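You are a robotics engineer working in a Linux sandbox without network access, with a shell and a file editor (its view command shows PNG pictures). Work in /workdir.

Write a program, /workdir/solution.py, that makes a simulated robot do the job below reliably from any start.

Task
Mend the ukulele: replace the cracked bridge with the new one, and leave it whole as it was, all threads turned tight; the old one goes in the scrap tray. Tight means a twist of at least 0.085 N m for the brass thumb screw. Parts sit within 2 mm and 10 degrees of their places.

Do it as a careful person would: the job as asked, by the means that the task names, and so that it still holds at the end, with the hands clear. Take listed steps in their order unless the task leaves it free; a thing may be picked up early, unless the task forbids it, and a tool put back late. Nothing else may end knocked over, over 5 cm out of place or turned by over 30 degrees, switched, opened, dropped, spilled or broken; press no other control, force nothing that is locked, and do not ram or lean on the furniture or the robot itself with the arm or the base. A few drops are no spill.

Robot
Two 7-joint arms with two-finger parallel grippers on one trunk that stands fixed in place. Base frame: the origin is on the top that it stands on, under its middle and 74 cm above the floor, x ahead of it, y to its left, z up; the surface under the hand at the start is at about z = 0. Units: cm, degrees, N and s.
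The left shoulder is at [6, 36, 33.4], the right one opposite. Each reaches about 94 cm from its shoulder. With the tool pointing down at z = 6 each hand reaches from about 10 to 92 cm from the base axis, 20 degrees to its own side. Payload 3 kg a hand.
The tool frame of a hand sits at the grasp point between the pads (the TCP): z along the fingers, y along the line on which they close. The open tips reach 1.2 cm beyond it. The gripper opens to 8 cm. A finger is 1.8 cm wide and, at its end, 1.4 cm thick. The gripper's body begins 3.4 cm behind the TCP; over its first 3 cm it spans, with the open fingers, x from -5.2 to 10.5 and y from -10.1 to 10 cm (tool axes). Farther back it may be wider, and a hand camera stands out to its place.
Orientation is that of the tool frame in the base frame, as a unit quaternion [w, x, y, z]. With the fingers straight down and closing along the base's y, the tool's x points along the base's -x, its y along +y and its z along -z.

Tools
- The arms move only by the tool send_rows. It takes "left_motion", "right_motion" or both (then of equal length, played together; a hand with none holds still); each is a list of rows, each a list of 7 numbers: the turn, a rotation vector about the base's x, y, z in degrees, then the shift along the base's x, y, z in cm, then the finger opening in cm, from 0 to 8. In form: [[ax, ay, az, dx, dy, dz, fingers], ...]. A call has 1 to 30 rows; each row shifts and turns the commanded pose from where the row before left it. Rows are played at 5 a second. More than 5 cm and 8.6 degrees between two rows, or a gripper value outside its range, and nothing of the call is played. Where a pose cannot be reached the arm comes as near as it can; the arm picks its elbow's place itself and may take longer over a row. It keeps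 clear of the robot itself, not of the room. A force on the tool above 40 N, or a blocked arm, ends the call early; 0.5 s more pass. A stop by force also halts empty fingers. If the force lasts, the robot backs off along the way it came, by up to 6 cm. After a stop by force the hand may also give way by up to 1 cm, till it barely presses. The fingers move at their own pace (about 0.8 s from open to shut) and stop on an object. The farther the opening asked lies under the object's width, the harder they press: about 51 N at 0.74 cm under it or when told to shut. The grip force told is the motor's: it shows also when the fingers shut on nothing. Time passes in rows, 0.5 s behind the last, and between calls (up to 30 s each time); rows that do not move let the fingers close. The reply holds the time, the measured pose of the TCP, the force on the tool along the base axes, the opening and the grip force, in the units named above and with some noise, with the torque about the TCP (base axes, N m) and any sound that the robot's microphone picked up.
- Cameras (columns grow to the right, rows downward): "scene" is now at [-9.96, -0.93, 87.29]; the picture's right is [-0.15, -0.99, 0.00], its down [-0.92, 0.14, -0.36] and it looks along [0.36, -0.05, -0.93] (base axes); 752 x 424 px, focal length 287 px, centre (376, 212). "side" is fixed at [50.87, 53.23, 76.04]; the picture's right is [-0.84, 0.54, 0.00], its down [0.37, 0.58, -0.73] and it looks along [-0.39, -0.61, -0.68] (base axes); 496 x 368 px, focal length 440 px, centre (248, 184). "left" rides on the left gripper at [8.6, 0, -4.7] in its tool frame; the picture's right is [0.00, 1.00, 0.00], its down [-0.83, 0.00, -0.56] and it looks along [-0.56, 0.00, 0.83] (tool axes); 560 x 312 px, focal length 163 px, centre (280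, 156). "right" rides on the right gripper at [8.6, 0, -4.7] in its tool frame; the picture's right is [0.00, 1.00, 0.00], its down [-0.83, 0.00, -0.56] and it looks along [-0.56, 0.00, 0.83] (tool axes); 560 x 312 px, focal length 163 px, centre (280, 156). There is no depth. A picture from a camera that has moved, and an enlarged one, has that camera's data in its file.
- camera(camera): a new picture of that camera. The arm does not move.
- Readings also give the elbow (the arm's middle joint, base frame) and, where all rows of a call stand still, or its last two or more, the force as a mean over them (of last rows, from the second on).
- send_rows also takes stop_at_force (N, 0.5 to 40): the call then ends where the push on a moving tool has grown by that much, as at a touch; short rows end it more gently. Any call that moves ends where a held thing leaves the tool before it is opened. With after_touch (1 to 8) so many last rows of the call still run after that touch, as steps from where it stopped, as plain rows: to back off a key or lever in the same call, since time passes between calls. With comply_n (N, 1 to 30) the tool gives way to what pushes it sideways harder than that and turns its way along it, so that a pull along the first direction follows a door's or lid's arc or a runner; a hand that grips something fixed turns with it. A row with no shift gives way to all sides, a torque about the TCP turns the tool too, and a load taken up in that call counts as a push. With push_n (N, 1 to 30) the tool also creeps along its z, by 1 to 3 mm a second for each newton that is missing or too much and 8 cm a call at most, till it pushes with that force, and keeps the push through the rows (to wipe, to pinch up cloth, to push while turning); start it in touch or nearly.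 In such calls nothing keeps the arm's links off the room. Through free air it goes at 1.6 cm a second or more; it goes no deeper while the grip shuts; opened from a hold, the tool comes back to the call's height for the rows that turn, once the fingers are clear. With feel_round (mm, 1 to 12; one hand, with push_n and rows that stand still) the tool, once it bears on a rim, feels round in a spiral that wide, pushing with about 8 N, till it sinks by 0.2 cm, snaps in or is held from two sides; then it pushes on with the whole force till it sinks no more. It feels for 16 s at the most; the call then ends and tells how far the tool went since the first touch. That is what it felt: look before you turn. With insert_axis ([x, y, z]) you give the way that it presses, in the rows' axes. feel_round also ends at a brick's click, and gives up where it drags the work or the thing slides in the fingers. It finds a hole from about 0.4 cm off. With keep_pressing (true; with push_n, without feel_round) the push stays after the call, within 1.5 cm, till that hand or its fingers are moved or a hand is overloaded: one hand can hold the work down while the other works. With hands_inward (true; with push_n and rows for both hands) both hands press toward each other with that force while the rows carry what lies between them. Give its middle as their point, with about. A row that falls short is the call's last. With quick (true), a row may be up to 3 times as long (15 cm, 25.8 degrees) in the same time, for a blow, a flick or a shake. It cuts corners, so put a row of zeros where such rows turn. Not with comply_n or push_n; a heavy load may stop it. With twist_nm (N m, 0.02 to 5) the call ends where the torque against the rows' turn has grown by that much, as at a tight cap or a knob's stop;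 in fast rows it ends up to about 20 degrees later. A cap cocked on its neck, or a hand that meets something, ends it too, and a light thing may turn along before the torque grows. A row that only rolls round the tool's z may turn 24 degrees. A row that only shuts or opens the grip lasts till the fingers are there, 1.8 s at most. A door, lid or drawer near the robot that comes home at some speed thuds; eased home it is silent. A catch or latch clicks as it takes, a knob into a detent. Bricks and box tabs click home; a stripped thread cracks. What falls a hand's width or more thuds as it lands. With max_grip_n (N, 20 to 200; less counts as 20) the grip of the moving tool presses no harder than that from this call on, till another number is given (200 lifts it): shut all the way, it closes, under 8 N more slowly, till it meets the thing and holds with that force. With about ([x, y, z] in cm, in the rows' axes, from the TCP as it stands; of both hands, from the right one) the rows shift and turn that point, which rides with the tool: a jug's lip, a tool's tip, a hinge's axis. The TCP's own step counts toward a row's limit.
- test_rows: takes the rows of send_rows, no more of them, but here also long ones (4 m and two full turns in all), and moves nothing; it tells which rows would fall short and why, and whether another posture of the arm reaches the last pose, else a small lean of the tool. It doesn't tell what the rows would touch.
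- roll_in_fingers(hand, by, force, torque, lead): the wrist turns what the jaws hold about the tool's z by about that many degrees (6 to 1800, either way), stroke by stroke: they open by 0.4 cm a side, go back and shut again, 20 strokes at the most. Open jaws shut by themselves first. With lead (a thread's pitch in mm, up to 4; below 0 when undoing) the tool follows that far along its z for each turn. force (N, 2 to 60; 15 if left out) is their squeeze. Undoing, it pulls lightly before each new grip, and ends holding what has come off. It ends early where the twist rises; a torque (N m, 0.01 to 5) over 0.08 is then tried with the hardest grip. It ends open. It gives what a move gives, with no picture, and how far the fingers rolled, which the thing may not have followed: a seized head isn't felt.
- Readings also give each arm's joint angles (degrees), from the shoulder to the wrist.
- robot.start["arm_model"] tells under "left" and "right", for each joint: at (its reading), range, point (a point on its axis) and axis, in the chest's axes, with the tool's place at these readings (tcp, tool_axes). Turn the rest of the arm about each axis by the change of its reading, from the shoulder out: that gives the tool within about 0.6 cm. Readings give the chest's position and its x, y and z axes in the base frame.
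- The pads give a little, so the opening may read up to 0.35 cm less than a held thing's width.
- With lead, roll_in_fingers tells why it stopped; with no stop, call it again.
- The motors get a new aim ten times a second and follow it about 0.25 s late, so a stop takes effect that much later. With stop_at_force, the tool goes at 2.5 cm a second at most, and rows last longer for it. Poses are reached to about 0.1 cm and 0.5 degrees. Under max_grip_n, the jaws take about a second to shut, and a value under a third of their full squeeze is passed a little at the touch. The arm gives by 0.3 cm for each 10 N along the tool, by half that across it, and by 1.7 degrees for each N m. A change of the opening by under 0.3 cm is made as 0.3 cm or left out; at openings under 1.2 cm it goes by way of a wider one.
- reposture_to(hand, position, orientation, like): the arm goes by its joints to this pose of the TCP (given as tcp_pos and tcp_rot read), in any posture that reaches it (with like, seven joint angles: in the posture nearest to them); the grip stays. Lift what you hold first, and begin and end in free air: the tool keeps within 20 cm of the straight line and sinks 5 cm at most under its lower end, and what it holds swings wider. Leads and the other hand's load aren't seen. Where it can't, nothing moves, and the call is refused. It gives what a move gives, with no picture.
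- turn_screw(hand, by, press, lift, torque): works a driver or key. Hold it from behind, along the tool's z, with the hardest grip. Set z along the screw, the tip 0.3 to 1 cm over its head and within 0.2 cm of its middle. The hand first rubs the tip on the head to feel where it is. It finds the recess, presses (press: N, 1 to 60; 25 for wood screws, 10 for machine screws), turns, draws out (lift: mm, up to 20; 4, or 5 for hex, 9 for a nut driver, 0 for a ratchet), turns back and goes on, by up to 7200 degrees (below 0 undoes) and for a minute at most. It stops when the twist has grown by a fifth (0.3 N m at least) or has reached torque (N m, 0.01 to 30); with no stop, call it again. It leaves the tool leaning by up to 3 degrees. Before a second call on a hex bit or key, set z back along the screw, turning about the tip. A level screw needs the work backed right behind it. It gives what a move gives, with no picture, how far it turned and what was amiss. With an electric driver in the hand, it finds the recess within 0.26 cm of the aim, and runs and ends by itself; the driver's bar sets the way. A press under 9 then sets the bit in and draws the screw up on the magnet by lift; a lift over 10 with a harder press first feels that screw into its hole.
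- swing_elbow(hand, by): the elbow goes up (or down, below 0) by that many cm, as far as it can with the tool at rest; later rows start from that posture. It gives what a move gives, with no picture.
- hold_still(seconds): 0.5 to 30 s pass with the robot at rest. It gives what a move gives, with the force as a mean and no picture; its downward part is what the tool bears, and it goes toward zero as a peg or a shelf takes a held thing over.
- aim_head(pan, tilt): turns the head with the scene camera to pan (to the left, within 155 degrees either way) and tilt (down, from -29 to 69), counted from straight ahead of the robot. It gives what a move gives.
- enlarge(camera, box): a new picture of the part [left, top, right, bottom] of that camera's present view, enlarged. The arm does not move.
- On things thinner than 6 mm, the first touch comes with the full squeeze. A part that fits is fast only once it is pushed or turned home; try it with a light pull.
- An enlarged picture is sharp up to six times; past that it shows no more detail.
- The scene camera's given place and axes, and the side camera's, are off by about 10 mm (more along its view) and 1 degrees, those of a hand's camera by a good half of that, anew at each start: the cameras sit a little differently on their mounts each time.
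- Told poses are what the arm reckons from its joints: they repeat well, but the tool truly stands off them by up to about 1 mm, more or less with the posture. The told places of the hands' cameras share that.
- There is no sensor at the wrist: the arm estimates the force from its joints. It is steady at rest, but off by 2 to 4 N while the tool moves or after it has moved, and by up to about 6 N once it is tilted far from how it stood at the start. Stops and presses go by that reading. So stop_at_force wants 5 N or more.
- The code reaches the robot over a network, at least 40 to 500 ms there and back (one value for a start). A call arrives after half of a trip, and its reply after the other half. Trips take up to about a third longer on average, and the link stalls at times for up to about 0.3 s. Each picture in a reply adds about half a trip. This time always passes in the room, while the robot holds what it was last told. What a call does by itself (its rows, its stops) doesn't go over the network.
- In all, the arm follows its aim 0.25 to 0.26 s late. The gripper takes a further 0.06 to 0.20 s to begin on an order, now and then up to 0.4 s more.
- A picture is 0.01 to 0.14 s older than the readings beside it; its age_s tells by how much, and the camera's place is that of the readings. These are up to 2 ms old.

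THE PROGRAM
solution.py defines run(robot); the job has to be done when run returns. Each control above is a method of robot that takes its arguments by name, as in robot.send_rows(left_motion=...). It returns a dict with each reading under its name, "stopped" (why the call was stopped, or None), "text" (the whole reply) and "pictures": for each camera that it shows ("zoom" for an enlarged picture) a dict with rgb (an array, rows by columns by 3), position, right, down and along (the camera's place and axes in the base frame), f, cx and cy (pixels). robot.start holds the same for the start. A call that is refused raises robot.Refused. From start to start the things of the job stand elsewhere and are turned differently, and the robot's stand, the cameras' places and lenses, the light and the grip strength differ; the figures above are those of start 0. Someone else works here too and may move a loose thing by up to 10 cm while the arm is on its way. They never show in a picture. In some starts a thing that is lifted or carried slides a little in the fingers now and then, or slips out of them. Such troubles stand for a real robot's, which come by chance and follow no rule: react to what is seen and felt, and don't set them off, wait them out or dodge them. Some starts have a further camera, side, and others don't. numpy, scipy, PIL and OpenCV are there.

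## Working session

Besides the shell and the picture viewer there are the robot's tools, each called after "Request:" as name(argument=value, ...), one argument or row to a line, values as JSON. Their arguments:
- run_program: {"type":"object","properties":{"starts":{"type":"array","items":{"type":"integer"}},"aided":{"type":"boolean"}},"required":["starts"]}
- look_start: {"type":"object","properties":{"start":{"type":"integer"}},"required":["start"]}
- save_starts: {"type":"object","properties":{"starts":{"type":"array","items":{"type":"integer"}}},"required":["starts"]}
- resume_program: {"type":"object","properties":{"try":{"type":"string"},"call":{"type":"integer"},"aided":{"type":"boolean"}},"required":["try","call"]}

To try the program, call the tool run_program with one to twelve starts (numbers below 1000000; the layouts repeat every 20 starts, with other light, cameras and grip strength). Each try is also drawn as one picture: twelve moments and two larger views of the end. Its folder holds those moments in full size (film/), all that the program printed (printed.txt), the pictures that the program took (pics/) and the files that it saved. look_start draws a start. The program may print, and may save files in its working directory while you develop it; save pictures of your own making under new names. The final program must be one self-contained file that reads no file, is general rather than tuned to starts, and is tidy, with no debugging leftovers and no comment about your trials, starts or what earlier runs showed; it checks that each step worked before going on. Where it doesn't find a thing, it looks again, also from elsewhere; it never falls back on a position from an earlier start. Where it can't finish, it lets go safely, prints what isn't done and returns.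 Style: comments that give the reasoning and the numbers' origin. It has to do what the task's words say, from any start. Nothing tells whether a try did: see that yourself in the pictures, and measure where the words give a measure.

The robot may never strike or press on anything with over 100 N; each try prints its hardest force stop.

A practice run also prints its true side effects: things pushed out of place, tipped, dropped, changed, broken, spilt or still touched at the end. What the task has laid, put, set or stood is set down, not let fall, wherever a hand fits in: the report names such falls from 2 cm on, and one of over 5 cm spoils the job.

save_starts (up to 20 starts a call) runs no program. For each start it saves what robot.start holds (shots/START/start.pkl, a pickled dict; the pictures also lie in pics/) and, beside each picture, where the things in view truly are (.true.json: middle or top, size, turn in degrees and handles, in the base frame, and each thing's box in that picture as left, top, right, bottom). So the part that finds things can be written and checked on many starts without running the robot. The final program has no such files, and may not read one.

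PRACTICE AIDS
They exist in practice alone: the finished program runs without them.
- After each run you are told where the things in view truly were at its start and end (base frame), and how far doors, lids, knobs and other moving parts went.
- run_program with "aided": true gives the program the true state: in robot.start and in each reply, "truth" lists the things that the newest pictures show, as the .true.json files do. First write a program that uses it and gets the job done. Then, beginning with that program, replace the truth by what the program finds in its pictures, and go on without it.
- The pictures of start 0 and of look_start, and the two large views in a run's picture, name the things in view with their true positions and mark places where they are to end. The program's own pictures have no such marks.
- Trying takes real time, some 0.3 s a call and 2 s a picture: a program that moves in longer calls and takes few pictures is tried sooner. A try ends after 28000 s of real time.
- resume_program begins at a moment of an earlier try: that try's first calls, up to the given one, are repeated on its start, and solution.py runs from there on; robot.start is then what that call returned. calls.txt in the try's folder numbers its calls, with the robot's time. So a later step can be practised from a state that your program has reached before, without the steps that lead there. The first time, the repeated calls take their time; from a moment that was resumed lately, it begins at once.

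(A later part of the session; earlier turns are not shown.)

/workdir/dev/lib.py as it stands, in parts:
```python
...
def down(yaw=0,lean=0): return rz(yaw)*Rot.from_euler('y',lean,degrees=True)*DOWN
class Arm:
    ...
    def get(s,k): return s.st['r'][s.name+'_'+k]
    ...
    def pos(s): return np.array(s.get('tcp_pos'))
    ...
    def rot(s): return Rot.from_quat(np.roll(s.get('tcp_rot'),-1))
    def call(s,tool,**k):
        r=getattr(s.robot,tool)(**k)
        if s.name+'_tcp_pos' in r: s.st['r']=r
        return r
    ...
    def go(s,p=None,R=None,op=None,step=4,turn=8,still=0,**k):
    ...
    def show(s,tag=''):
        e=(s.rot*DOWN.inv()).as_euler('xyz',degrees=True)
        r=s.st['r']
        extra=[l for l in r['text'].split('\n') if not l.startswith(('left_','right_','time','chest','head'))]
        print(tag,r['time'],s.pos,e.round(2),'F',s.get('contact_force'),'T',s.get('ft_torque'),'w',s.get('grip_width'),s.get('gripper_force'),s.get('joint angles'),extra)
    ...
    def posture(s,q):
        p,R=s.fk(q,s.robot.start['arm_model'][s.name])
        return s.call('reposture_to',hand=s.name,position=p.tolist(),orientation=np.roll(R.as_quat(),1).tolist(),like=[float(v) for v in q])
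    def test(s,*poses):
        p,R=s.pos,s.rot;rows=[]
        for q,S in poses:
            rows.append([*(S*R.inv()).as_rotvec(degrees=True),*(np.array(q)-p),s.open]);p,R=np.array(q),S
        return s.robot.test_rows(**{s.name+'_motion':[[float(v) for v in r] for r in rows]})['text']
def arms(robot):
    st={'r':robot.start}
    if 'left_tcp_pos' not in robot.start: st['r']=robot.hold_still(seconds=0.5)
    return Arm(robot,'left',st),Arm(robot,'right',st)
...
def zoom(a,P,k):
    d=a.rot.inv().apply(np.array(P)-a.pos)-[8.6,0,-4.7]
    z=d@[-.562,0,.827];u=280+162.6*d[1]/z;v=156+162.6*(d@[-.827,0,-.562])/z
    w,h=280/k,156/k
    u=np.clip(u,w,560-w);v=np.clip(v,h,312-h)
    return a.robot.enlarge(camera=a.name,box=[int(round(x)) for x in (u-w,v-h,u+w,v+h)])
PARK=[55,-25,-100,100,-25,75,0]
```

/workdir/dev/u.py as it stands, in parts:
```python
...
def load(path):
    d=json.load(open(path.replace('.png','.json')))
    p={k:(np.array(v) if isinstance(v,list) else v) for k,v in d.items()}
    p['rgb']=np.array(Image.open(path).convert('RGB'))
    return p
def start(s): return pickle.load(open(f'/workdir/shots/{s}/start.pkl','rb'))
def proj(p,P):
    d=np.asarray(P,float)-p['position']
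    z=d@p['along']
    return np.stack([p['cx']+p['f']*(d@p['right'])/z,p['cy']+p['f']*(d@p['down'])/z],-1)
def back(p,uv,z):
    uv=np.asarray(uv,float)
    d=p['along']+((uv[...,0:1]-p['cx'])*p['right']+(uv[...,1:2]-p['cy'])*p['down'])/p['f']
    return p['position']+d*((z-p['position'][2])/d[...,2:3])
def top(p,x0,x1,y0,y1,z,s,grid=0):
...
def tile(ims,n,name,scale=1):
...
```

```bash
cd /workdir; cat runs/004*/printed.txt | sed 's/np.float64//g; s/hand would fall short//; s/of the arm reaches the last pose//; s/reaches the last pose from here//'| cut -c1-190; cd dev; python3 -c "
from u import *
f=sorted(glob.glob('../runs/004*/pics/*.png'));print(f)
tile(f[4:],2,'t')"
```

```text
up 1.4 [57.75 29.27 42.01] [0. 0. 0.] F [-0.9, -0.2, -1.4] T [-0.18, -0.09, -0.18] w 2.96 0.1 [4.9, -7.2, 2.3, 113.8, 0.3, 73.4, 7.2] ["left joints allow a turn about the tool's z of: [210.0
[]
up 2.8 [ 55.97 -14.66  41.95] [0. 0. 0.] F [-0.4, 1.0, -0.5] T [-0.12, -0.03, -0.06] w 2.99 0.0 [18.3, -3.4, 4.7, 109.5, 0.3, 73.9, 22.9] ["right joints allow a turn about the tool's z of: [
[]
park 6.5 [39.29 86.33 39.46] [-0.26 -1.73 39.77] F [-1.8, 0.8, 0.3] T [-0.14, -0.21, -0.09] w 2.96 0.0 [54.4, -26.2, -98.8, 100.0, -26.3, 75.4, 0.7] []
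 9.3 [21.96  2.95 41.95] [0. 0. 0.] F [1.0, -0.7, -0.4] T [-0.02, 0.12, 0.12] w 2.99 0.1 [34.1, -28.8, 28.1, 130.9, 13.5, 75.4, 55.7] ["right joints allow a turn about the tool's z of: [90.0
 11.4 [22.04  3.   16.02] [-0.11  0.11 -0.  ] F [-2.0, 0.1, 2.6] T [0.04, -0.21, 0.14] w 2.99 0.1 [29.3, -3.9, 39.1, 151.9, 4.8, 31.3, 64.2] ["right joints allow a turn about the tool's z of
[(15.0), (24.0), 2.3] -60 ould fall short: row 1, 2 (row 1: the arm would meet the other arm; short by 2.8 cm and 8.0 degrees; no clear posture )
[(15.0), (24.0), 2.3] -30 ould fall short: row 1, 2 (row 1: the arm would meet the other arm; short by 1.1 cm and 2.0 degrees; no clear posture )
[(15.0), (24.0), 2.3] 0 5 cm and 0.0 degrees; no clear posture ; it does with the tool turned by [21.0, 21.0, 0.0] degrees about the base axes)
[(15.0), (24.0), 2.3] 20 ould fall short: row 1, 2 (row 1: the arm would meet the other arm; short by 1.8 cm and 2.0 degrees; no clear posture )
[(15.0), (24.0), 2.3] 40 ould fall short: row 1, 2 (row 1: the arm would meet the other arm; short by 2.1 cm and 4.0 degrees; no clear posture )
[(15.0), (24.0), 2.3] 60 ould fall short: row 1, 2 (row 1: the arm would meet the other arm; short by 1.5 cm and 4.0 degrees; no clear posture )
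[(15.0), (24.0), 2.3] 90 .8 cm and 0.0 degrees; no clear posture ; it does with the tool turned by [0.0, 15.0, 0.0] degrees about the base axes)
[(15.0), (24.0), 2.3] 120 .5 cm and 0.0 degrees; no clear posture ; it does with the tool turned by [4.0, 14.0, 0.0] degrees about the base axes)
[(15.0), (20.0), 2.3] -60 .2 cm and 0.0 degrees; no clear posture ; it does with the tool turned by [8.0, 29.0, 0.0] degrees about the base axes)
[(15.0), (20.0), 2.3] -30 .9 cm and 0.0 degrees; no clear posture ; it does with the tool turned by [8.0, 13.0, 0.0] degrees about the base axes)
[(15.0), (20.0), 2.3] 0 .4 cm and 0.0 degrees; no clear posture ; it does with the tool turned by [0.0, 15.0, 0.0] degrees about the base axes)
[(15.0), (20.0), 2.3] 20 5 cm and 0.0 degrees; no clear posture ; it does with the tool turned by [13.0, 27.0, 0.0] degrees about the base axes)
[(15.0), (20.0), 2.3] 40 5 cm and 0.0 degrees; no clear posture ; it does with the tool turned by [23.0, 19.0, 0.0] degrees about the base axes)
[(15.0), (20.0), 2.3] 60 .2 cm and 0.0 degrees; no clear posture ; it does with the tool turned by [8.0, 13.0, 0.0] degrees about the base axes)
[(15.0), (20.0), 2.3] 90 every row is in reach
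[(15.0), (20.0), 2.3] 120 every row is in reach
[5, 16, 2] -60  fall short: row 1, 2 (row 1: the arm would meet the robot's body; short by 6.1 cm and 17.0 degrees; another posture )
[5, 16, 2] -30 d fall short: row 1, 2 (row 1: the arm would meet the robot's body; short by 4.0 cm and 5.0 degrees; another posture )
[5, 16, 2] 0 6 cm and 0.0 degrees; no clear posture ; it does with the tool turned by [11.0, 11.0, 0.0] degrees about the base axes)
[5, 16, 2] 20 every row is in reach
[5, 16, 2] 40 every row is in reach
[5, 16, 2] 60 every row is in reach
[5, 16, 2] 90 every row is in reach
[5, 16, 2] 120 every row is in reach
[4, 14, 2] -60  fall short: row 1, 2 (row 1: the arm would meet the robot's body; short by 8.2 cm and 23.0 degrees; another posture )
[4, 14, 2] -30 d fall short: row 1, 2 (row 1: the arm would meet the robot's body; short by 5.5 cm and 8.0 degrees; another posture )
[4, 14, 2] 0 d fall short: row 1, 2 (row 1: the arm would meet the robot's body; short by 1.1 cm and 0.0 degrees; another posture )
[4, 14, 2] 20 ould fall short: row 1 (row 1: the arm would meet the robot's body; short by 0.8 cm and 1.0 degrees; another posture )
[4, 14, 2] 40 ould fall short: row 1 (row 1: the arm would meet the robot's body; short by 0.8 cm and 2.0 degrees; another posture )
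[4, 14, 2] 60 every row is in reach
[4, 14, 2] 90 every row is in reach
[4, 14, 2] 120 every row is in reach
[2, 16, 2] -60 fall short: row 1, 2 (row 1: the arm would meet the robot's body; short by 10.1 cm and 25.0 degrees; another posture )
[2, 16, 2] -30 d fall short: row 1, 2 (row 1: the arm would meet the robot's body; short by 7.4 cm and 9.0 degrees; another posture )
[2, 16, 2] 0 d fall short: row 1, 2 (row 1: the arm would meet the robot's body; short by 3.5 cm and 0.0 degrees; another posture )
[2, 16, 2] 20 ould fall short: row 1 (row 1: the arm would meet the robot's body; short by 3.6 cm and 3.0 degrees; another posture )
[2, 16, 2] 40 ould fall short: row 1 (row 1: the arm would meet the robot's body; short by 2.1 cm and 4.0 degrees; another posture )
[2, 16, 2] 60 every row is in reach
[2, 16, 2] 90 every row is in reach
[2, 16, 2] 120 every row is in reach
park 26.4 [ 39.35 -86.34  39.46] [  0.26  -1.73 -39.77] F [0.3, 0.3, -0.5] T [-0.19, 0.06, 0.04] w 2.99 0.2 [54.8, -25.9, -99.3, 99.8, -26.0, 75.4, 0.6] []
 30.3 [29.96  9.95 35.03] [-0.23  0.    0.11] F [-2.0, 1.2, 0.6] T [-0.1, -0.19, -0.06] w 2.96 0.1 [37.1, -36.5, 9.1, 150.0, 6.1, 66.1, 42.1] []
 32.2 [21.99  3.03 15.97] [ 0.34 -0.12  0.23] F [-2.1, 0.3, 1.2] T [0.03, -0.21, -0.15] w 2.96 0.1 [41.1, -12.6, 25.2, 161.7, 10.2, 30.3, 57.2] ["left joints allow a turn about the tool's z 
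[14, -25.5, 1.8] -90 0 1 cm and 1.0 degrees; no clear posture ; it does with the tool turned by [-30.0, 0.0, 0.0] degrees about the base axes)
[14, -25.5, 1.8] -60 0 ould fall short: row 1, 2 (row 1: the arm would meet the other arm; short by 3.4 cm and 7.0 degrees; no clear posture )
[14, -25.5, 1.8] -40 0 ould fall short: row 1, 2 (row 1: the arm would meet the other arm; short by 4.1 cm and 5.0 degrees; no clear posture )
[14, -25.5, 1.8] 0 0 ould fall short: row 1, 2 (row 1: the arm would meet the other arm; short by 1.7 cm and 0.0 degrees; no clear posture )
[14, -25.5, 1.8] 30 0 ould fall short: row 1, 2 (row 1: the arm would meet the other arm; short by 2.5 cm and 3.0 degrees; no clear posture )
[14, -25.5, 1.8] 50 0 ould fall short: row 1, 2 (row 1: the arm would meet the other arm; short by 4.4 cm and 7.0 degrees; no clear posture )
[14, -25.5, 1.8] 90 0  fall short: row 1, 2 (row 1: the arm would meet the robot's body; short by 7.0 cm and 21.0 degrees; no clear posture )
[14, -25.5, 1.8] 30 15 ould fall short: row 1, 2 (row 1: the arm would meet the other arm; short by 0.9 cm and 1.0 degrees; no clear posture )
[14, -25.5, 1.8] 50 15 ould fall short: row 1, 2 (row 1: the arm would meet the other arm; short by 2.0 cm and 3.0 degrees; no clear posture )
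[14, -25.5, 1.8] 50 30  cm and 0.0 degrees; no clear posture ; it does with the tool turned by [-28.0, 0.0, 11.0] degrees about the base axes)
[14, -25.5, 1.8] 90 20 8 cm and 6.0 degrees; no clear posture ; it does with the tool turned by [-30.0, 0.0, 0.0] degrees about the base axes)
[14, -25.5, 1.8] -127 0  cm and 0.0 degrees; no clear posture ; it does with the tool turned by [-24.0, 18.0, 0.0] degrees about the base axes)
[14, -25.5, 1.8] -127 -15  cm and 0.0 degrees; no clear posture ; it does with the tool turned by [-15.0, -2.0, 3.0] degrees about the base axes)
[14, -25.5, 1.8] -100 -15 2 cm and 0.0 degrees; no clear posture ; it does with the tool turned by [-15.0, 3.0, 0.0] degrees about the base axes)
[14, -25.5, 1.8] -100 0 9 cm and 0.0 degrees; no clear posture ; it does with the tool turned by [-30.0, 5.0, 0.0] degrees about the base axes)
[15, -23.5, 1.8] -90 0 .8 cm and 0.0 degrees; no clear posture ; it does with the tool turned by [0.0, 15.0, 0.0] degrees about the base axes)
[15, -23.5, 1.8] -60 0 ould fall short: row 1, 2 (row 1: the arm would meet the other arm; short by 0.7 cm and 2.0 degrees; no clear posture )
[15, -23.5, 1.8] -40 0 ould fall short: row 1, 2 (row 1: the arm would meet the other arm; short by 1.7 cm and 3.0 degrees; no clear posture )
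[15, -23.5, 1.8] 0 0  cm and 0.0 degrees; no clear posture ; it does with the tool turned by [-21.0, 21.0, 0.0] degrees about the base axes)
[15, -23.5, 1.8] 30 0 7 cm and 1.0 degrees; no clear posture ; it does with the tool turned by [-29.0, 8.0, 0.0] degrees about the base axes)
[15, -23.5, 1.8] 50 0 ould fall short: row 1, 2 (row 1: the arm would meet the other arm; short by 2.3 cm and 4.0 degrees; no clear posture )
[15, -23.5, 1.8] 90 0 cm and 19.0 degrees; no clear posture ; it does with the tool turned by [-21.0, 21.0, 0.0] degrees about the base axes)
[15, -23.5, 1.8] 30 15 2 cm and 0.0 degrees; no clear posture ; it does with the tool turned by [-28.0, 8.0, 5.0] degrees about the base axes)
[15, -23.5, 1.8] 50 15  cm and 0.0 degrees; no clear posture ; it does with the tool turned by [-29.0, -2.0, 5.0] degrees about the base axes)
[15, -23.5, 1.8] 50 30 5 cm and 0.0 degrees; no clear posture ; it does with the tool turned by [-14.0, 0.0, 5.0] degrees about the base axes)
[15, -23.5, 1.8] 90 20 7 cm and 2.0 degrees; no clear posture ; it does with the tool turned by [-15.0, 0.0, 0.0] degrees about the base axes)
[15, -23.5, 1.8] -127 0  cm and 0.0 degrees; no clear posture ; it does with the tool turned by [-15.0, -2.0, 0.0] degrees about the base axes)
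[15, -23.5, 1.8] -127 -15 every row is in reach
[15, -23.5, 1.8] -100 -15 every row is in reach
[15, -23.5, 1.8] -100 0 .1 cm and 0.0 degrees; no clear posture ; it does with the tool turned by [3.0, 15.0, 0.0] degrees about the base axes)
['../runs/004_start3/pics/000_left.png', '../runs/004_start3/pics/000_right.png', '../runs/004_start3/pics/000_scene.png', '../runs/004_start3/pics/000_side.png', '../runs/004_start3/pics/007_side.png', '../runs/004_start3/pics/009_scene.png', '../runs/004_start3/pics/010_right.png', '../runs/004_start3/pics/058_side.png', '../runs/004_start3/pics/059_scene.png', '../runs/004_start3/pics/060_left.png']
```

View /workdir/pics/t.png

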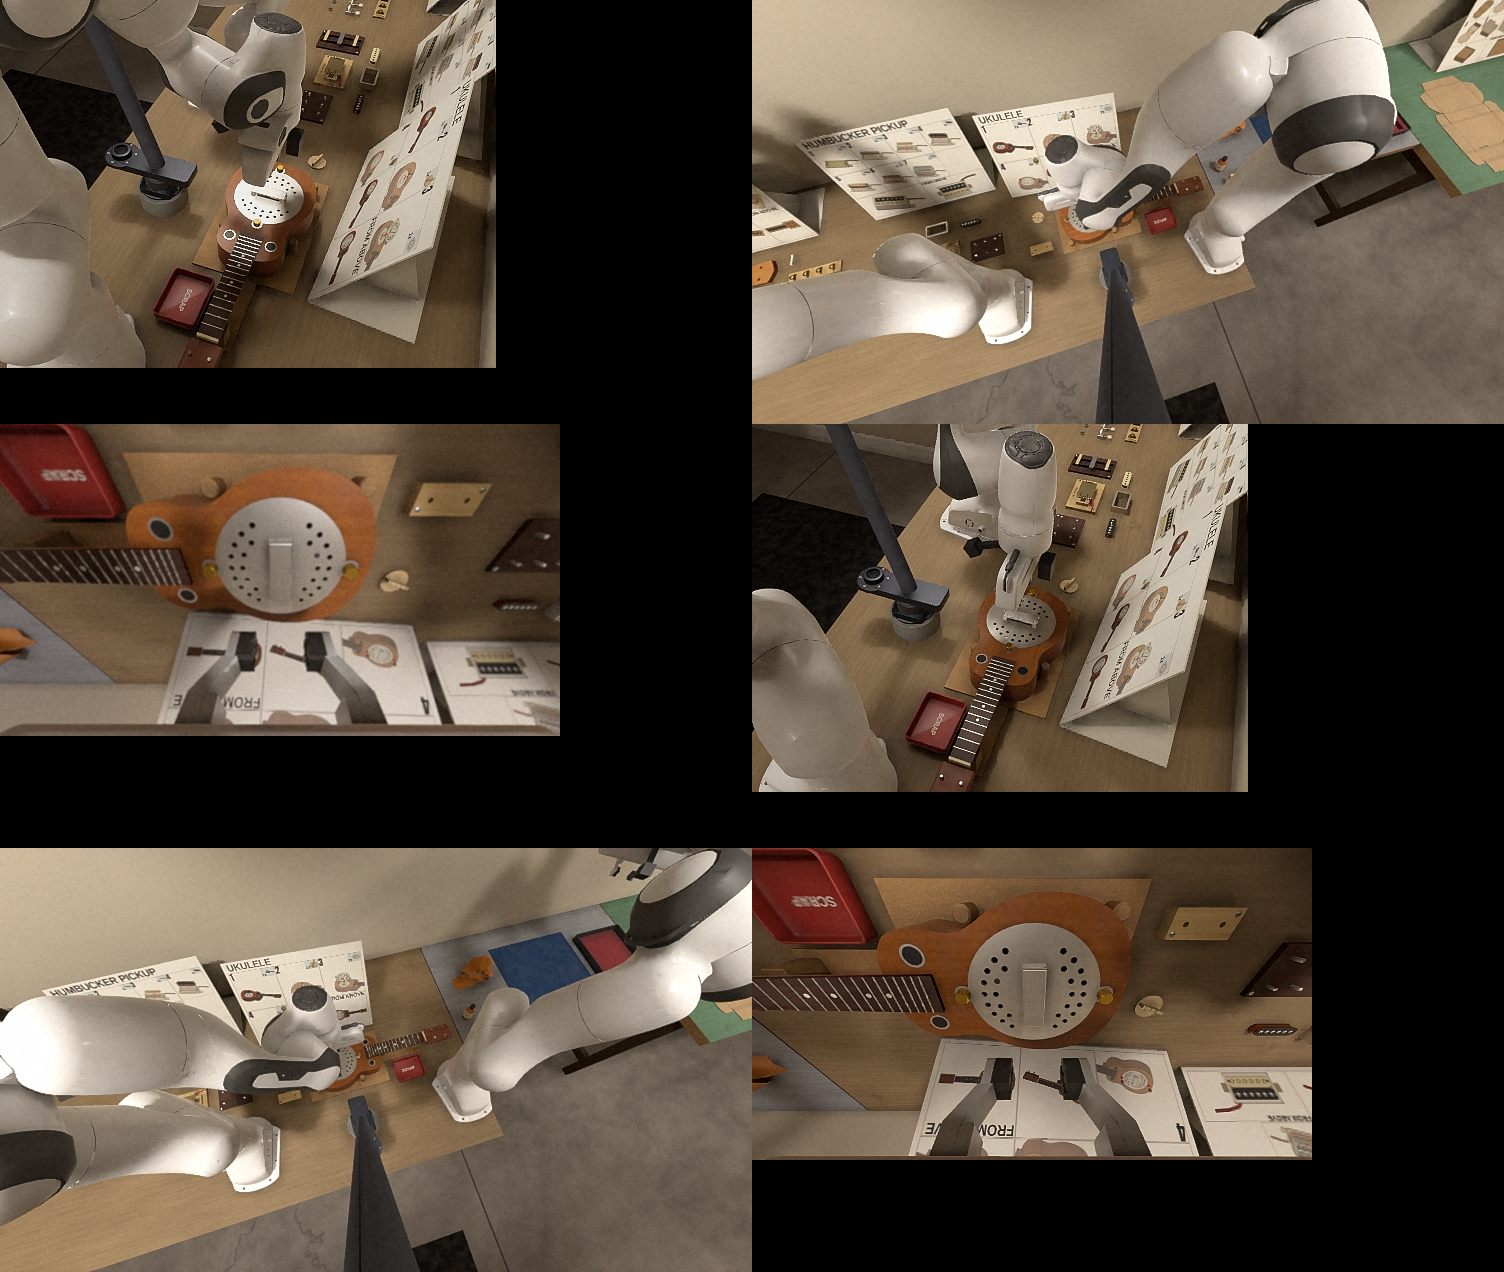

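```bash
cd /workdir; sed -i "s/if not l.startswith(('left_','right_','time','chest','head'))/if not l.startswith(('left_','right_','time','chest','head','left joints allow','right joints allow'))/" dev/lib.py; cat dev/lib.py - > solution.py <<'E'
import re
def short(t):
    m=re.search(r'short by ([\d.]+)',t)
    return ' ok ' if not m else m.group(1)+('p' if 'another' in t else 'b' if 'body' in t else ' ')
def run(robot):
    L,R=arms(robot)
    c=np.array([t for t in robot.start['truth'] if t['name']=='cover plate'][0]['centre'])*[1,1,0]
    b=np.array([t for t in robot.start['truth'] if t['name']=='new bridge'][0]['centre'])
    for a in (L,R):
        r=a.go([*a.pos[:2],42],op=8)
    L.posture(PARK)
    R.go(c+[0,0,42],down())
    for d,y,l,k in (([0,0,16],0,0,2),([2,0,12],0,0,1.6),([0,2,14],90,0,1.8),([0,-2,14],-80,0,1.8),([2,2,20],45,0,2.4),([-2,0,13],0,-20,2),([0,-2,13],90,-20,1.8)):
        R.go(c+d,down(y,l),still=2); R.go(c+d,down(y,l),still=2)
        r=zoom(R,c+[0,0,6],k)
        pickle.dump((R.pos,R.rot.as_matrix()),open(f'pose{y}_{l}_{d[2]}.pkl','wb'))
        zoom(R,c+[-7,19,1.5],4)
    print(r.keys())
    R.go(b+[0,0,8],down(60)); zoom(R,b,4)
    R.go(c+[0,0,16],down())
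    for q1 in (10,25,40,55,70,85,100,130):
        L.posture([q1,-25,-45-q1 if q1<115 else -160,100,-25,75,0])
        print(q1,L.get('joint angles')[0],[short(R.test(([15,23.8,5],down(y)),([15,23.8,2.6],down(y)))) for y in (0,20,75,90,105,120,135,150)])
E
```

```text
(no output)
```

Request:
run_program(
  starts=[3],
  aided=true,
)

```text
start 3: the program ran to its end; ended at 76 s after 107 calls; force stops 0; side effects: none; picture: runs/005_start3/film.png
truly, at the start (base frame, cm): new bridge middle [27.7, 20.9, 0.8], turned 159.0 degrees; cover plate middle [22.0, 3.0, 6.6], turned -90.0 degrees; brass thumb screw middle [22.0, 10.3, 6.2], turned -90.0 degrees; brass thumb screw middle [22.0, -4.3, 6.2], turned -90.0 degrees; cracked bridge middle [22.0, 3.0, 5.8], turned -90.0 degrees; scrap tray top [14.0, -20.5, 0.4], turned 90.0 degrees; resonator leaflet middle [46.0, 6.8, 13.3], turned -95.0 degrees; pickup leaflet middle [52.9, 55.0, 13.3], turned -90.0 degrees; black screw coil middle [32.5, 44.0, 0.6], turned -90.0 degrees
truly, at the end (base frame, cm): new bridge middle [27.7, 20.9, 0.8], turned 159.0 degrees; cover plate middle [22.0, 3.0, 6.6], turned -90.0 degrees; brass thumb screw middle [22.0, 10.3, 6.2], turned -90.0 degrees; brass thumb screw middle [22.0, -4.3, 6.2], turned -90.0 degrees; cracked bridge middle [22.0, 3.0, 5.8], turned -90.0 degrees; scrap tray top [14.0, -20.5, 0.4], turned 90.0 degrees; resonator ukulele middle [22.0, -12.7, 3.9], turned -90.0 degrees; pickup leaflet middle [54.0, 54.7, 13.3], turned -92.0 degrees; resonator leaflet middle [46.0, 6.8, 13.3], turned -95.0 degrees; scrap tray middle [14.0, -20.5, 1.1], turned -90.0 degrees; cream slug coil middle [32.5, 66.0, 0.6], turned -90.0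 degrees; maple spacer middle [26.2, 70.0, 1.6], turned -90.0 degrees; open nickel cover middle [33.0, 55.0, 0.9], turned -90.0 degrees; bar magnet middle [22.0, 70.0, 1.6], turned -90.0 degrees; pole slug middle [24.0, 36.1, 1.0], turned -90.0 degrees; pole slug middle [20.0, 36.1, 1.0], turned -90.0 degrees
dict_keys(['stopped', 'text', '1.79 times; it has an f, cx and cy of its own', 'truth', 'pictures'])
10 7.7 ['4.5b', '6.2b', '5.0b', '0.4b', '0.9b', '0.8b', '0.8b', '0.9b']
25 23.2 ['4.5b', '6.2b', '5.0b', '0.4b', '0.9b', '0.8b', '0.7b', '0.9b']
40 39.4 ['4.5b', '6.2b', '5.0b', '0.4b', '0.9b', '0.8b', '0.7b', '0.9b']
55 54.8 ['4.5b', '6.2b', '5.0b', '0.4b', '0.9b', '0.8b', '0.7b', '0.9b']
70 68.4 ['4.5b', '6.2b', '5.0b', '0.4b', '0.9b', '0.8b', '0.8b', '0.9b']
85 81.8 ['4.5b', '6.2b', '5.1b', '0.4b', '0.9b', '0.9b', '0.8b', '0.9b']
100 95.5 ['4.5b', '6.2b', '5.0b', '0.4b', '0.9b', '0.8b', '0.8b', '0.9b']
130 117.8 ['4.5b', '6.2b', '5.0b', '3.1 ', '3.2 ', '3.2 ', '3.1 ', '3.1 ']
```

```bash
cd /workdir; cd dev; python3 -c "
from u import *
f=sorted(glob.glob('../runs/005*/pics/*zoom.png'));print([x[-12:-9] for x in f])
tile(f,3,'t')"
```

```text
['009', '010', '013', '014', '018', '020', '024', '025', '029', '030', '034', '035', '039', '040', '042']
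```

View /workdir/pics/t.png

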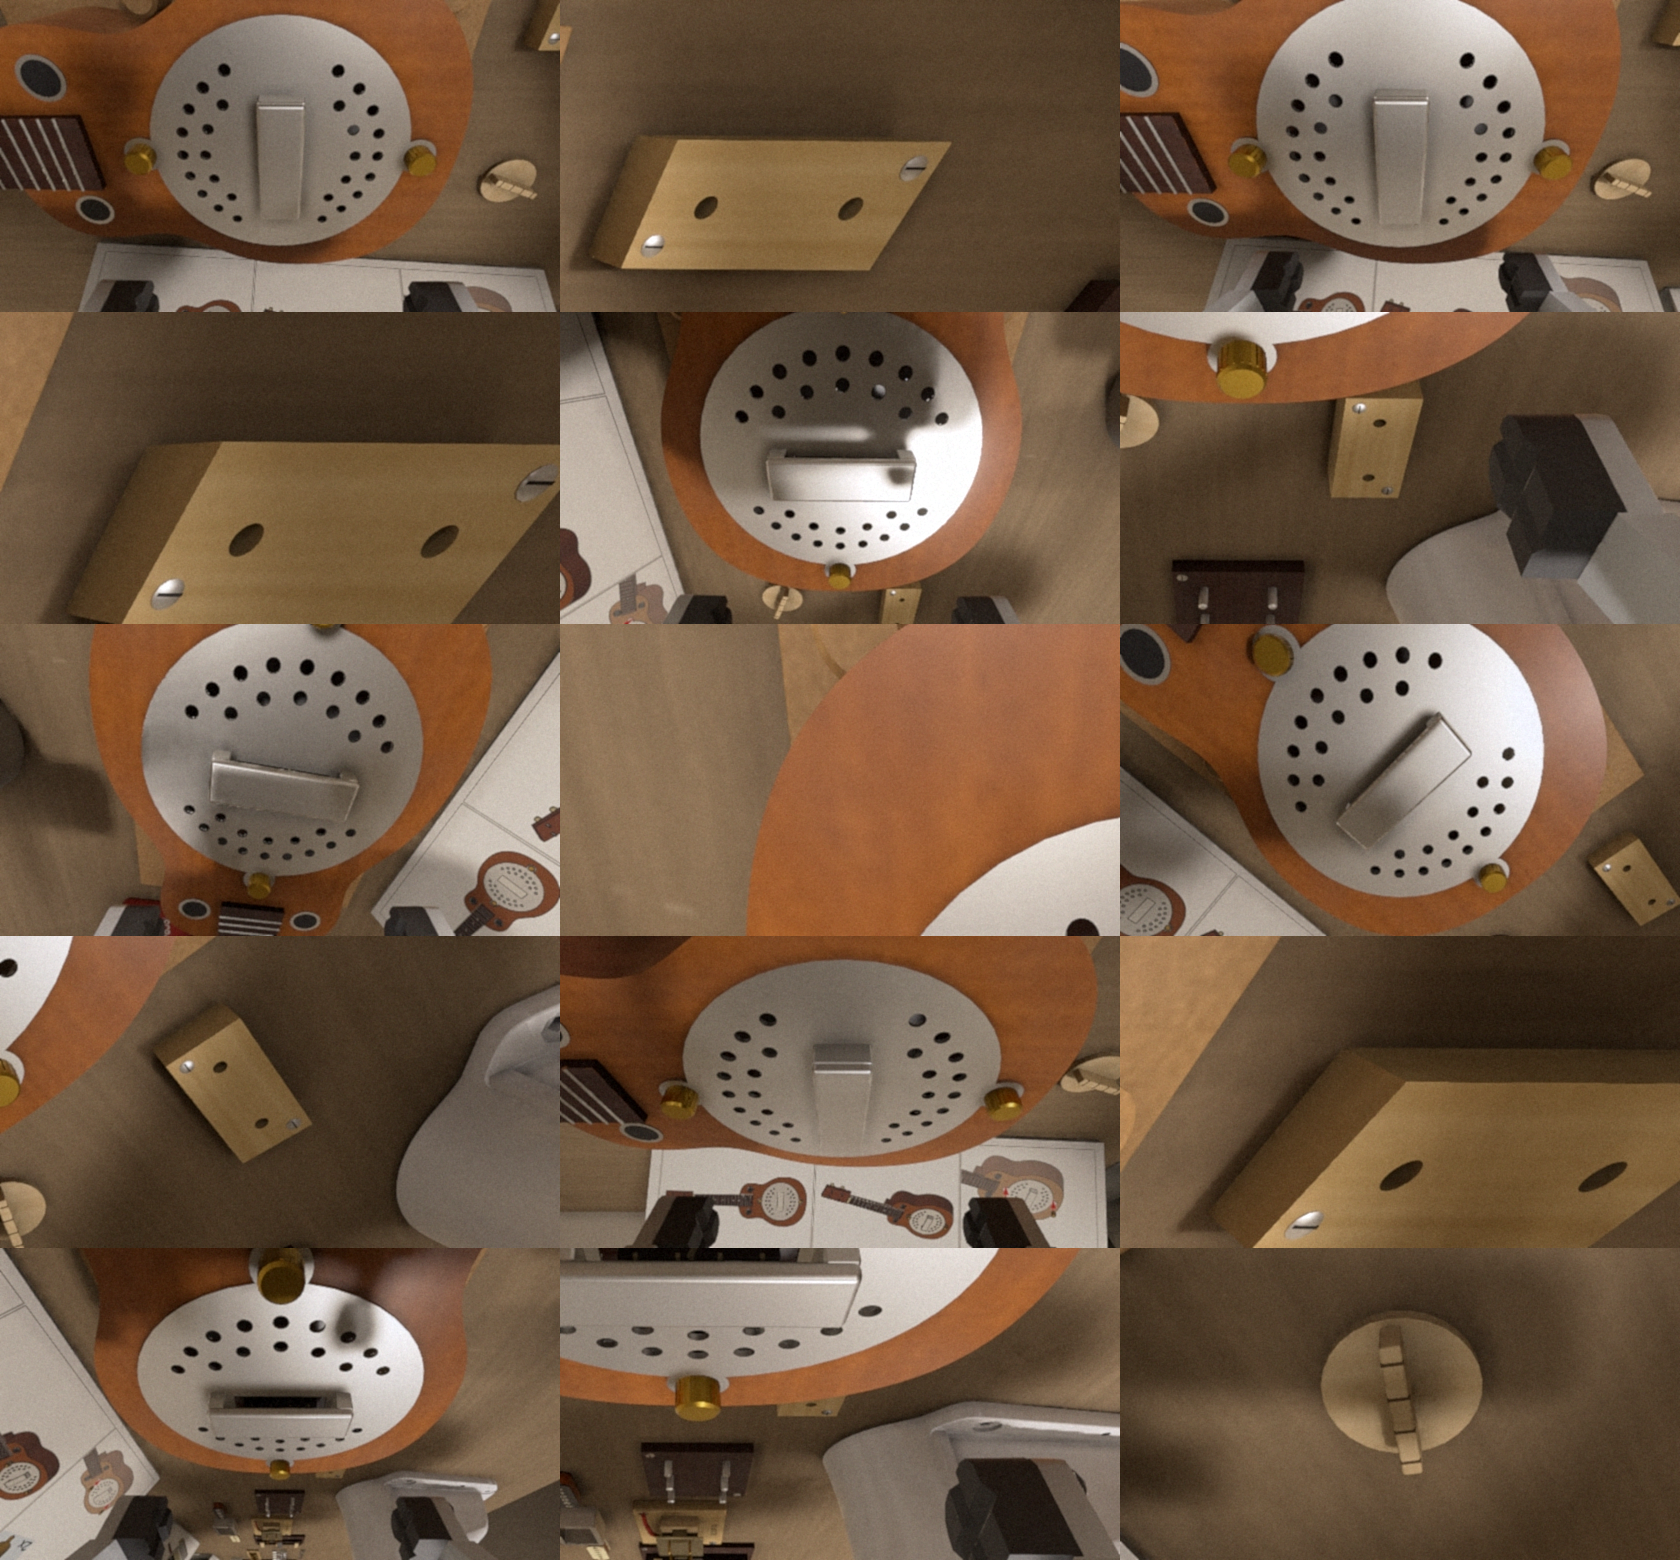

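```bash
cd /workdir/dev; cat > /tmp/a.py <<'E'
import sys; sys.path.insert(0,'/workdir/dev')
from u import *
from scipy.spatial.transform import Rotation as Rot
from scipy.optimize import least_squares
from scipy import ndimage as ni
np.set_printoptions(precision=3,suppress=True,linewidth=150)
P={n:load(f'../runs/005_start3/pics/{n:03d}_zoom.png') for n in [9,10,13,14,18,20,24,25,29,30,34,35,39,40,42]}
def blobs(p,k=25,thr=.6):
    g=cv2.GaussianBlur(p['rgb'].astype(np.float32).mean(2),(0,0),.7)
    bg=cv2.morphologyEx(g,cv2.MORPH_CLOSE,cv2.getStructuringElement(cv2.MORPH_ELLIPSE,(k,k)))
    m=g/bg<thr
    lab,n=ni.label(m);out=[]
    for i in range(1,n+1):
        y,x=np.nonzero(lab==i)
        if len(x)<15: continue
        C=np.cov(x,y);a=4*np.pi*np.sqrt(max(np.linalg.det(C),0))
        if abs(len(x)/max(a,1e-6)-1)<.06: out.append((x.mean()+.5,y.mean()+.5))
    return np.array(out)
def corr(p,v):
    A=np.array([p['right'],p['down'],p['along']]).T
    B=A@Rot.from_rotvec(v[3:6],degrees=True).as_matrix()
    return dict(p,position=p['position']+A@v[:3],right=B[:,0],down=B[:,1],along=B[:,2],f=p['f']*(1+v[6]))
b=back(P[29],blobs(P[29]),6.2)[:,:2]; b=b[np.hypot(*(b-[22,3]).T)<6.3]; print(len(b)); 
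M=b-b.mean(0); print(b.mean(0)); print(np.sort(np.hypot(*M.T)))
obs=[]
for n in [9,13,18,24,29,34,39]:
    uv=blobs(P[n]);q=back(P[n],uv,6.2)[:,:2]-[22,3]
    best=max(((np.exp(-np.linalg.norm(q[:,None]-M*s-[a,c],axis=2)**2/.05).sum(),a,c,s) for a in np.arange(-1.5,1.5,.1) for c in np.arange(-1.5,1.5,.1) for s in (.94,.97,1,1.03,1.06)))
    D=np.linalg.norm(q[:,None]-M*best[3]-best[1:3],axis=2);i,j=np.nonzero(D<.35);obs.append((n,uv[i],j));print(n,np.round(best,2),len(i))
def res(v):
    X=np.c_[v[8:].reshape(-1,2),np.full(len(M),v[7])]
    return np.concatenate([(proj(corr(P[n],v),X[j])-uv).ravel() for n,uv,j in obs])
s=least_squares(res,np.r_[np.zeros(7),6.2,b.ravel()],loss='soft_l1',f_scale=.5);v=s.x
print(v[:8],np.std(s.fun));X=v[8:].reshape(-1,2);c=X.mean(0);print(c);print(np.hypot(*(X-c).T),np.degrees(np.arctan2(*(X-c).T)))
for n,uv,j in obs:
    e=back(corr(P[n],v),uv,v[7])[:,:2]-X[j];print(n,np.median(e,0),e.std(0))
def tri(o):
    r=least_squares(lambda X:np.concatenate([proj(corr(P[n],v),X)-uv for n,uv in o]),[15,22,1]);return r.x,np.abs(r.fun).max().round(1)
print('holes',tri([(10,(146,208)),(14,(246.5,227.5)),(20,(259.5,111)),(30,(220.5,131)),(35,(281.5,239.5))]),tri([(10,(291,209)),(14,(440,229.5)),(20,(252,165)),(30,(262,187.5)),(35,(483,241))]))
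print('corners',tri([(10,(119,140)),(20,(302,87)),(30,(238,80)),(35,(286,146))]),tri([(10,(391,142)),(20,(278,185)),(30,(312,191))]),tri([(10,(309,270)),(20,(212,185)),(30,(244,226))]),tri([(10,(61,268)),(20,(225,87)),(30,(161,124))]))
print('scr',tri([(10,(93,245)),(20,(239,96)),(30,(187,130))]),tri([(10,(354,168)),(20,(267,179)),(30,(293,188))]))
print('strap',tri([(18,(208,149)),(29,(349,130)),(9,(303,220))]) if 0 else '',tri([(18,(355,149)),(29,(320,90)),(9,(257,103))]),tri([(18,(351,190)),(29,(352,129)),(9,(304,104))]),tri([(18,(213,189)),(29,(244,225)),(9,(300,221))]))
print('head',tri([(9,(422,164)),(20,(122,69)),(29,(374,257)),(13,(436,167))]))
np.save('/tmp/v.npy',v)
ims=[top(corr(P[42],v),24.7,30.7,17.9,23.9,z,70,1) for z in(.4,1.6)]+[top(corr(P[20],v),20,24,8.3,12.3,z,105,1) for z in (v[7],7.3)]
tile(ims,4,'t')
E
python3 /tmp/a.py
```

```text
29
[21.811  3.058]
[3.118 3.814 3.824 3.841 3.865 3.881 3.91  3.917 3.954 3.955 3.994 4.968 4.974 4.988 4.999 5.007 5.021 5.024 5.043 5.052 5.071 5.079 5.093 5.112
 5.114 5.135 5.136 5.15  5.168]
9 [26.45 -0.2   0.    1.  ] 28
13 [25.04 -0.2   0.    0.97] 28
18 [24.32 -0.2  -0.1   1.  ] 27
24 [25.17 -0.1   0.    1.  ] 28
29 [27.94 -0.2   0.1   1.  ] 29
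34 [25.55 -0.2   0.1   0.97] 28
39 [20.13 -0.2  -0.1   0.97] 21
[-0.07   0.011 -0.644 -0.57   0.039 -0.274 -0.     6.344] 0.3114786109236317
[21.856  2.977]
[5.125 5.153 5.102 5.18  3.924 5.214 3.965 4.011 5.244 3.205 4.057 5.268 5.091 5.29  4.088 3.908 5.106 5.303 5.129 3.942 5.154 3.985 4.03  5.18
 4.064 5.212 5.279 5.24  5.263] [-135.97  -151.165 -120.641 -166.183 -136.22   178.808 -158.974  178.518  163.932  -82.793  156.224  149.121  -59.327  134.362  134.111  -43.813
  -44.082  119.643  -28.837  -20.884  -13.728    1.718   24.073    1.332   46.336   16.296   60.834   31.225   46.043]
9 [-0.002 -0.028] [0.008 0.007]
13 [ 0.021 -0.006] [0.007 0.005]
18 [ 0.006 -0.012] [0.009 0.01 ]
24 [-0.011  0.002] [0.008 0.013]
29 [-0.005  0.009] [0.004 0.004]
34 [0.002 0.025] [0.01  0.011]
39 [-0.007 -0.003] [0.008 0.016]
holes (array([16.011, 19.468,  1.596]), np.float64(2.1)) (array([16.004, 23.393,  1.641]), np.float64(2.8))
corners (array([14.41 , 17.869,  1.608]), np.float64(2.0)) (array([14.444, 25.034,  1.594]), np.float64(3.5)) (array([17.583, 24.853,  1.73 ]), np.float64(1.0)) (array([17.612, 17.779,  1.569]), np.float64(5.1))
scr (array([16.983, 18.444,  1.604]), np.float64(0.8)) (array([15.026, 24.396,  1.655]), np.float64(0.8))
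strap  (array([18.619,  1.882,  7.399]), np.float64(1.2)) (array([18.584,  3.975,  7.632]), np.float64(0.9)) (array([25.293,  3.916,  7.778]), np.float64(2.4))
head (array([21.97 , 10.226,  7.211]), np.float64(1.2))
```

View /workdir/pics/t.png

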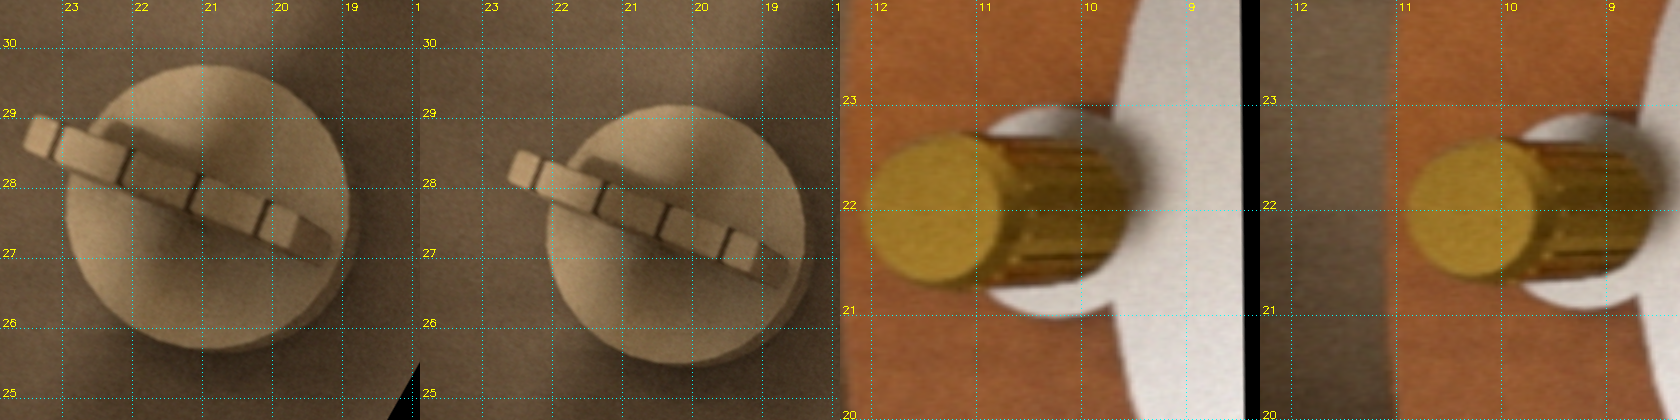

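```bash
cd /workdir
cat >> dev/lib.py <<'E'
PARK=[55,-25,-100,85,-25,88,0]
def truth(r,*names):
    for t in r.get('truth',[]):
        if any(n in t['name'] for n in names) and 'coil' not in t['name']: print('   T',t['name'],t.get('centre'),t.get('yaw'),t.get('tilt'),t.get('foot_top_z'))
E
cat dev/lib.py - > solution.py <<'E'
def run(robot):
    L,R=arms(robot)
    c=np.array([t for t in robot.start['truth'] if t['name']=='cover plate'][0]['centre'])*[1,1,0]
    for a in (L,R):
        r=a.go([*a.pos[:2],45],op=3)
    L.posture(PARK);L.show()
    R.go(c+[0,0,42],down())
    s=c+[0,7.3,0]
    R.go(s+[0,0,11],down(30),still=2)
    R.go(s+[0,0,7.7],down(30),step=1,still=2);R.show()
    truth(zoom(R,s+[0,0,6.8],4),'screw')
    for by in (-90,-360,-360):
        R.call('roll_in_fingers',hand='right',by=by,lead=-0.8,force=30);R.show('roll')
        truth(zoom(R,s+[0,0,6.8],4),'screw')
    R.call('roll_in_fingers',hand='right',by=-1800,lead=-0.8);R.show('roll')
    truth(zoom(R,s+[0,0,6.8],4),'screw')
E
```

```text
(no output)
```

Request:
run_program(
  starts=[0],
  aided=true,
)

```text
start 0: the program ran to its end; ended at 149 s after 15 calls; force stops 0; side effects: none; picture: runs/006_start0/film.png
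truly, at the start (base frame, cm): new bridge middle [32.1, 17.3, 0.8], turned -45.0 degrees; cover plate middle [22.0, -2.0, 6.6], turned -90.0 degrees; brass thumb screw middle [22.0, 5.3, 6.2], turned -90.0 degrees; brass thumb screw middle [22.0, -9.3, 6.2], turned -90.0 degrees; scrap tray top [14.0, -25.5, 0.4], turned 90.0 degrees; resonator leaflet middle [50.5, -17.6, 13.3], turned -95.0 degrees; duster middle [43.9, -64.2, 2.5], its own corners [[45.2, -54.6, 0.1], [40.9, -63.3, 0.1], [43.8, -70.8, 0.1], [42.8, -60.4, 4.2]], 16% lying open; polish bottle middle [27.5, -53.5, 4.1], turned -90.0 degrees; pickup leaflet middle [52.9, 50.0, 13.3], turned -90.0 degrees; black screw coil middle [32.5, 39.0, 0.6], turned -90.0 degrees
truly, at the end (base frame, cm): new bridge middle [32.1, 17.3, 0.8], turned -45.0 degrees; cover plate middle [22.0, -2.2, 6.6], turned -90.0 degrees; brass thumb screw middle [21.9, 5.1, 6.6], turned 164.0 degrees; brass thumb screw middle [22.0, -9.5, 6.2], turned -90.0 degrees; cracked bridge middle [22.0, -2.2, 5.8], turned -90.0 degrees; scrap tray top [14.0, -25.5, 0.4], turned 90.0 degrees; resonator ukulele middle [22.0, -17.9, 3.9], turned -90.0 degrees; scrap tray middle [14.0, -25.5, 1.1], turned -90.0 degrees; resonator leaflet middle [50.5, -17.6, 13.3], turned -95.0 degrees; black screw coil middle [32.5, 39.0, 0.6], turned -90.0 degrees; pickup base plate middle [24.0, 48.7, 2.4], turned -90.0 degrees
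 6.6 [34.9  89.76 48.84] [ 0.45 -2.18 45.89] F [0.4, -0.6, -0.3] T [0.1, -0.01, -0.03] w 2.96 0.1 [54.9, -25.9, -99.1, 84.8, -26.0, 88.5, 0.3] []
 14.6 [21.89  5.27  7.69] [ 0.17  0.19 29.91] F [0.3, -1.4, 0.8] T [0.25, -0.01, 0.32] w 3.02 0.0 [20.6, 19.7, 42.2, 146.1, -34.8, 22.9, 63.8] []
   T brass thumb screw [22.0, 5.3, 6.2] -90.0 0 [5.2, 7.3]
   T brass thumb screw [22.0, -9.3, 6.2] -90.0 0 [5.2, 7.3]
roll 22.4 [21.97  5.19  7.73] [1.000e-01 6.000e-02 1.199e+02] F [-0.8, 0.0, -0.9] T [-0.16, -0.21, 0.23] w 2.18 0.1 [11.8, 23.3, 49.9, 145.1, -43.5, 26.1, -20.1] ['fingers rolled: -90.0', 'strokes: 2']
   T brass thumb screw [22.0, 5.3, 6.3] 0.0 0 [5.2, 7.3]
   T brass thumb screw [22.0, -9.3, 6.2] -90.0 0 [5.2, 7.3]
roll 46.1 [22.   5.2  7.8] [-2.000e-02  2.600e-01 -6.026e+01] F [0.5, -0.3, 0.0] T [-0.12, -0.15, 0.02] w 2.18 0.1 [-8.5, 43.1, 68.5, 142.1, -68.4, 42.9, -185.1] ['fingers rolled: -360.0', 'strokes: 3']
   T brass thumb screw [22.0, 5.2, 6.3] -1.0 0 [5.3, 7.4]
   T brass thumb screw [22.0, -9.4, 6.2] -90.0 0 [5.2, 7.3]
roll 77.9 [22.    5.1   7.82] [-2.00e-02  2.60e-01 -6.01e+01] F [-0.9, -1.2, 0.2] T [-0.1, -0.12, 0.06] w 2.18 0.1 [-7.5, 40.8, 67.4, 142.5, -66.5, 41.0, -186.1] ['fingers rolled: -360.0', 'strokes: 3']
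   T brass thumb screw [22.0, 5.1, 6.4] -3.0 0 [5.4, 7.5]
   T brass thumb screw [22.0, -9.5, 6.2] -90.0 0 [5.2, 7.3]
roll 148.8 [21.92  5.06  8.02] [  0.45   0.13 -60.41] F [-1.1, 0.1, 0.0] T [-0.17, -0.11, 0.29] w 2.18 0.0 [-5.9, 37.5, 66.1, 143.1, -64.2, 38.3, -186.7] ['fingers rolled: -900.0', 'strokes: 6']
   T brass thumb screw [21.9, 5.1, 6.6] 164.0 0 [5.6, 7.7]
   T brass thumb screw [22.0, -9.5, 6.2] -90.0 0 [5.2, 7.3]
```

```bash
cd /workdir; cat > dev/show.sh <<'E'
#!/bin/bash
# show.sh [run prefix] [columns] [scale] [first] [last]: tiles the pictures of a run
cd /workdir; d=$(ls -d runs/${1}* | tail -1); cd dev
python3 -c "
from u import *
f=[x for x in sorted(glob.glob('../$d/pics/*.png')) if '/000_' not in x][${4:-0}:${5:-None}];print('$d',[x.split('/')[-1][:3] for x in f])
tile(f,${2:-3},'t',${3:-1})"
E
chmod +x dev/show.sh; dev/show.sh "" 3 .8
```

```text
runs/006_start0 ['009', '012', '015', '018', '021']
```

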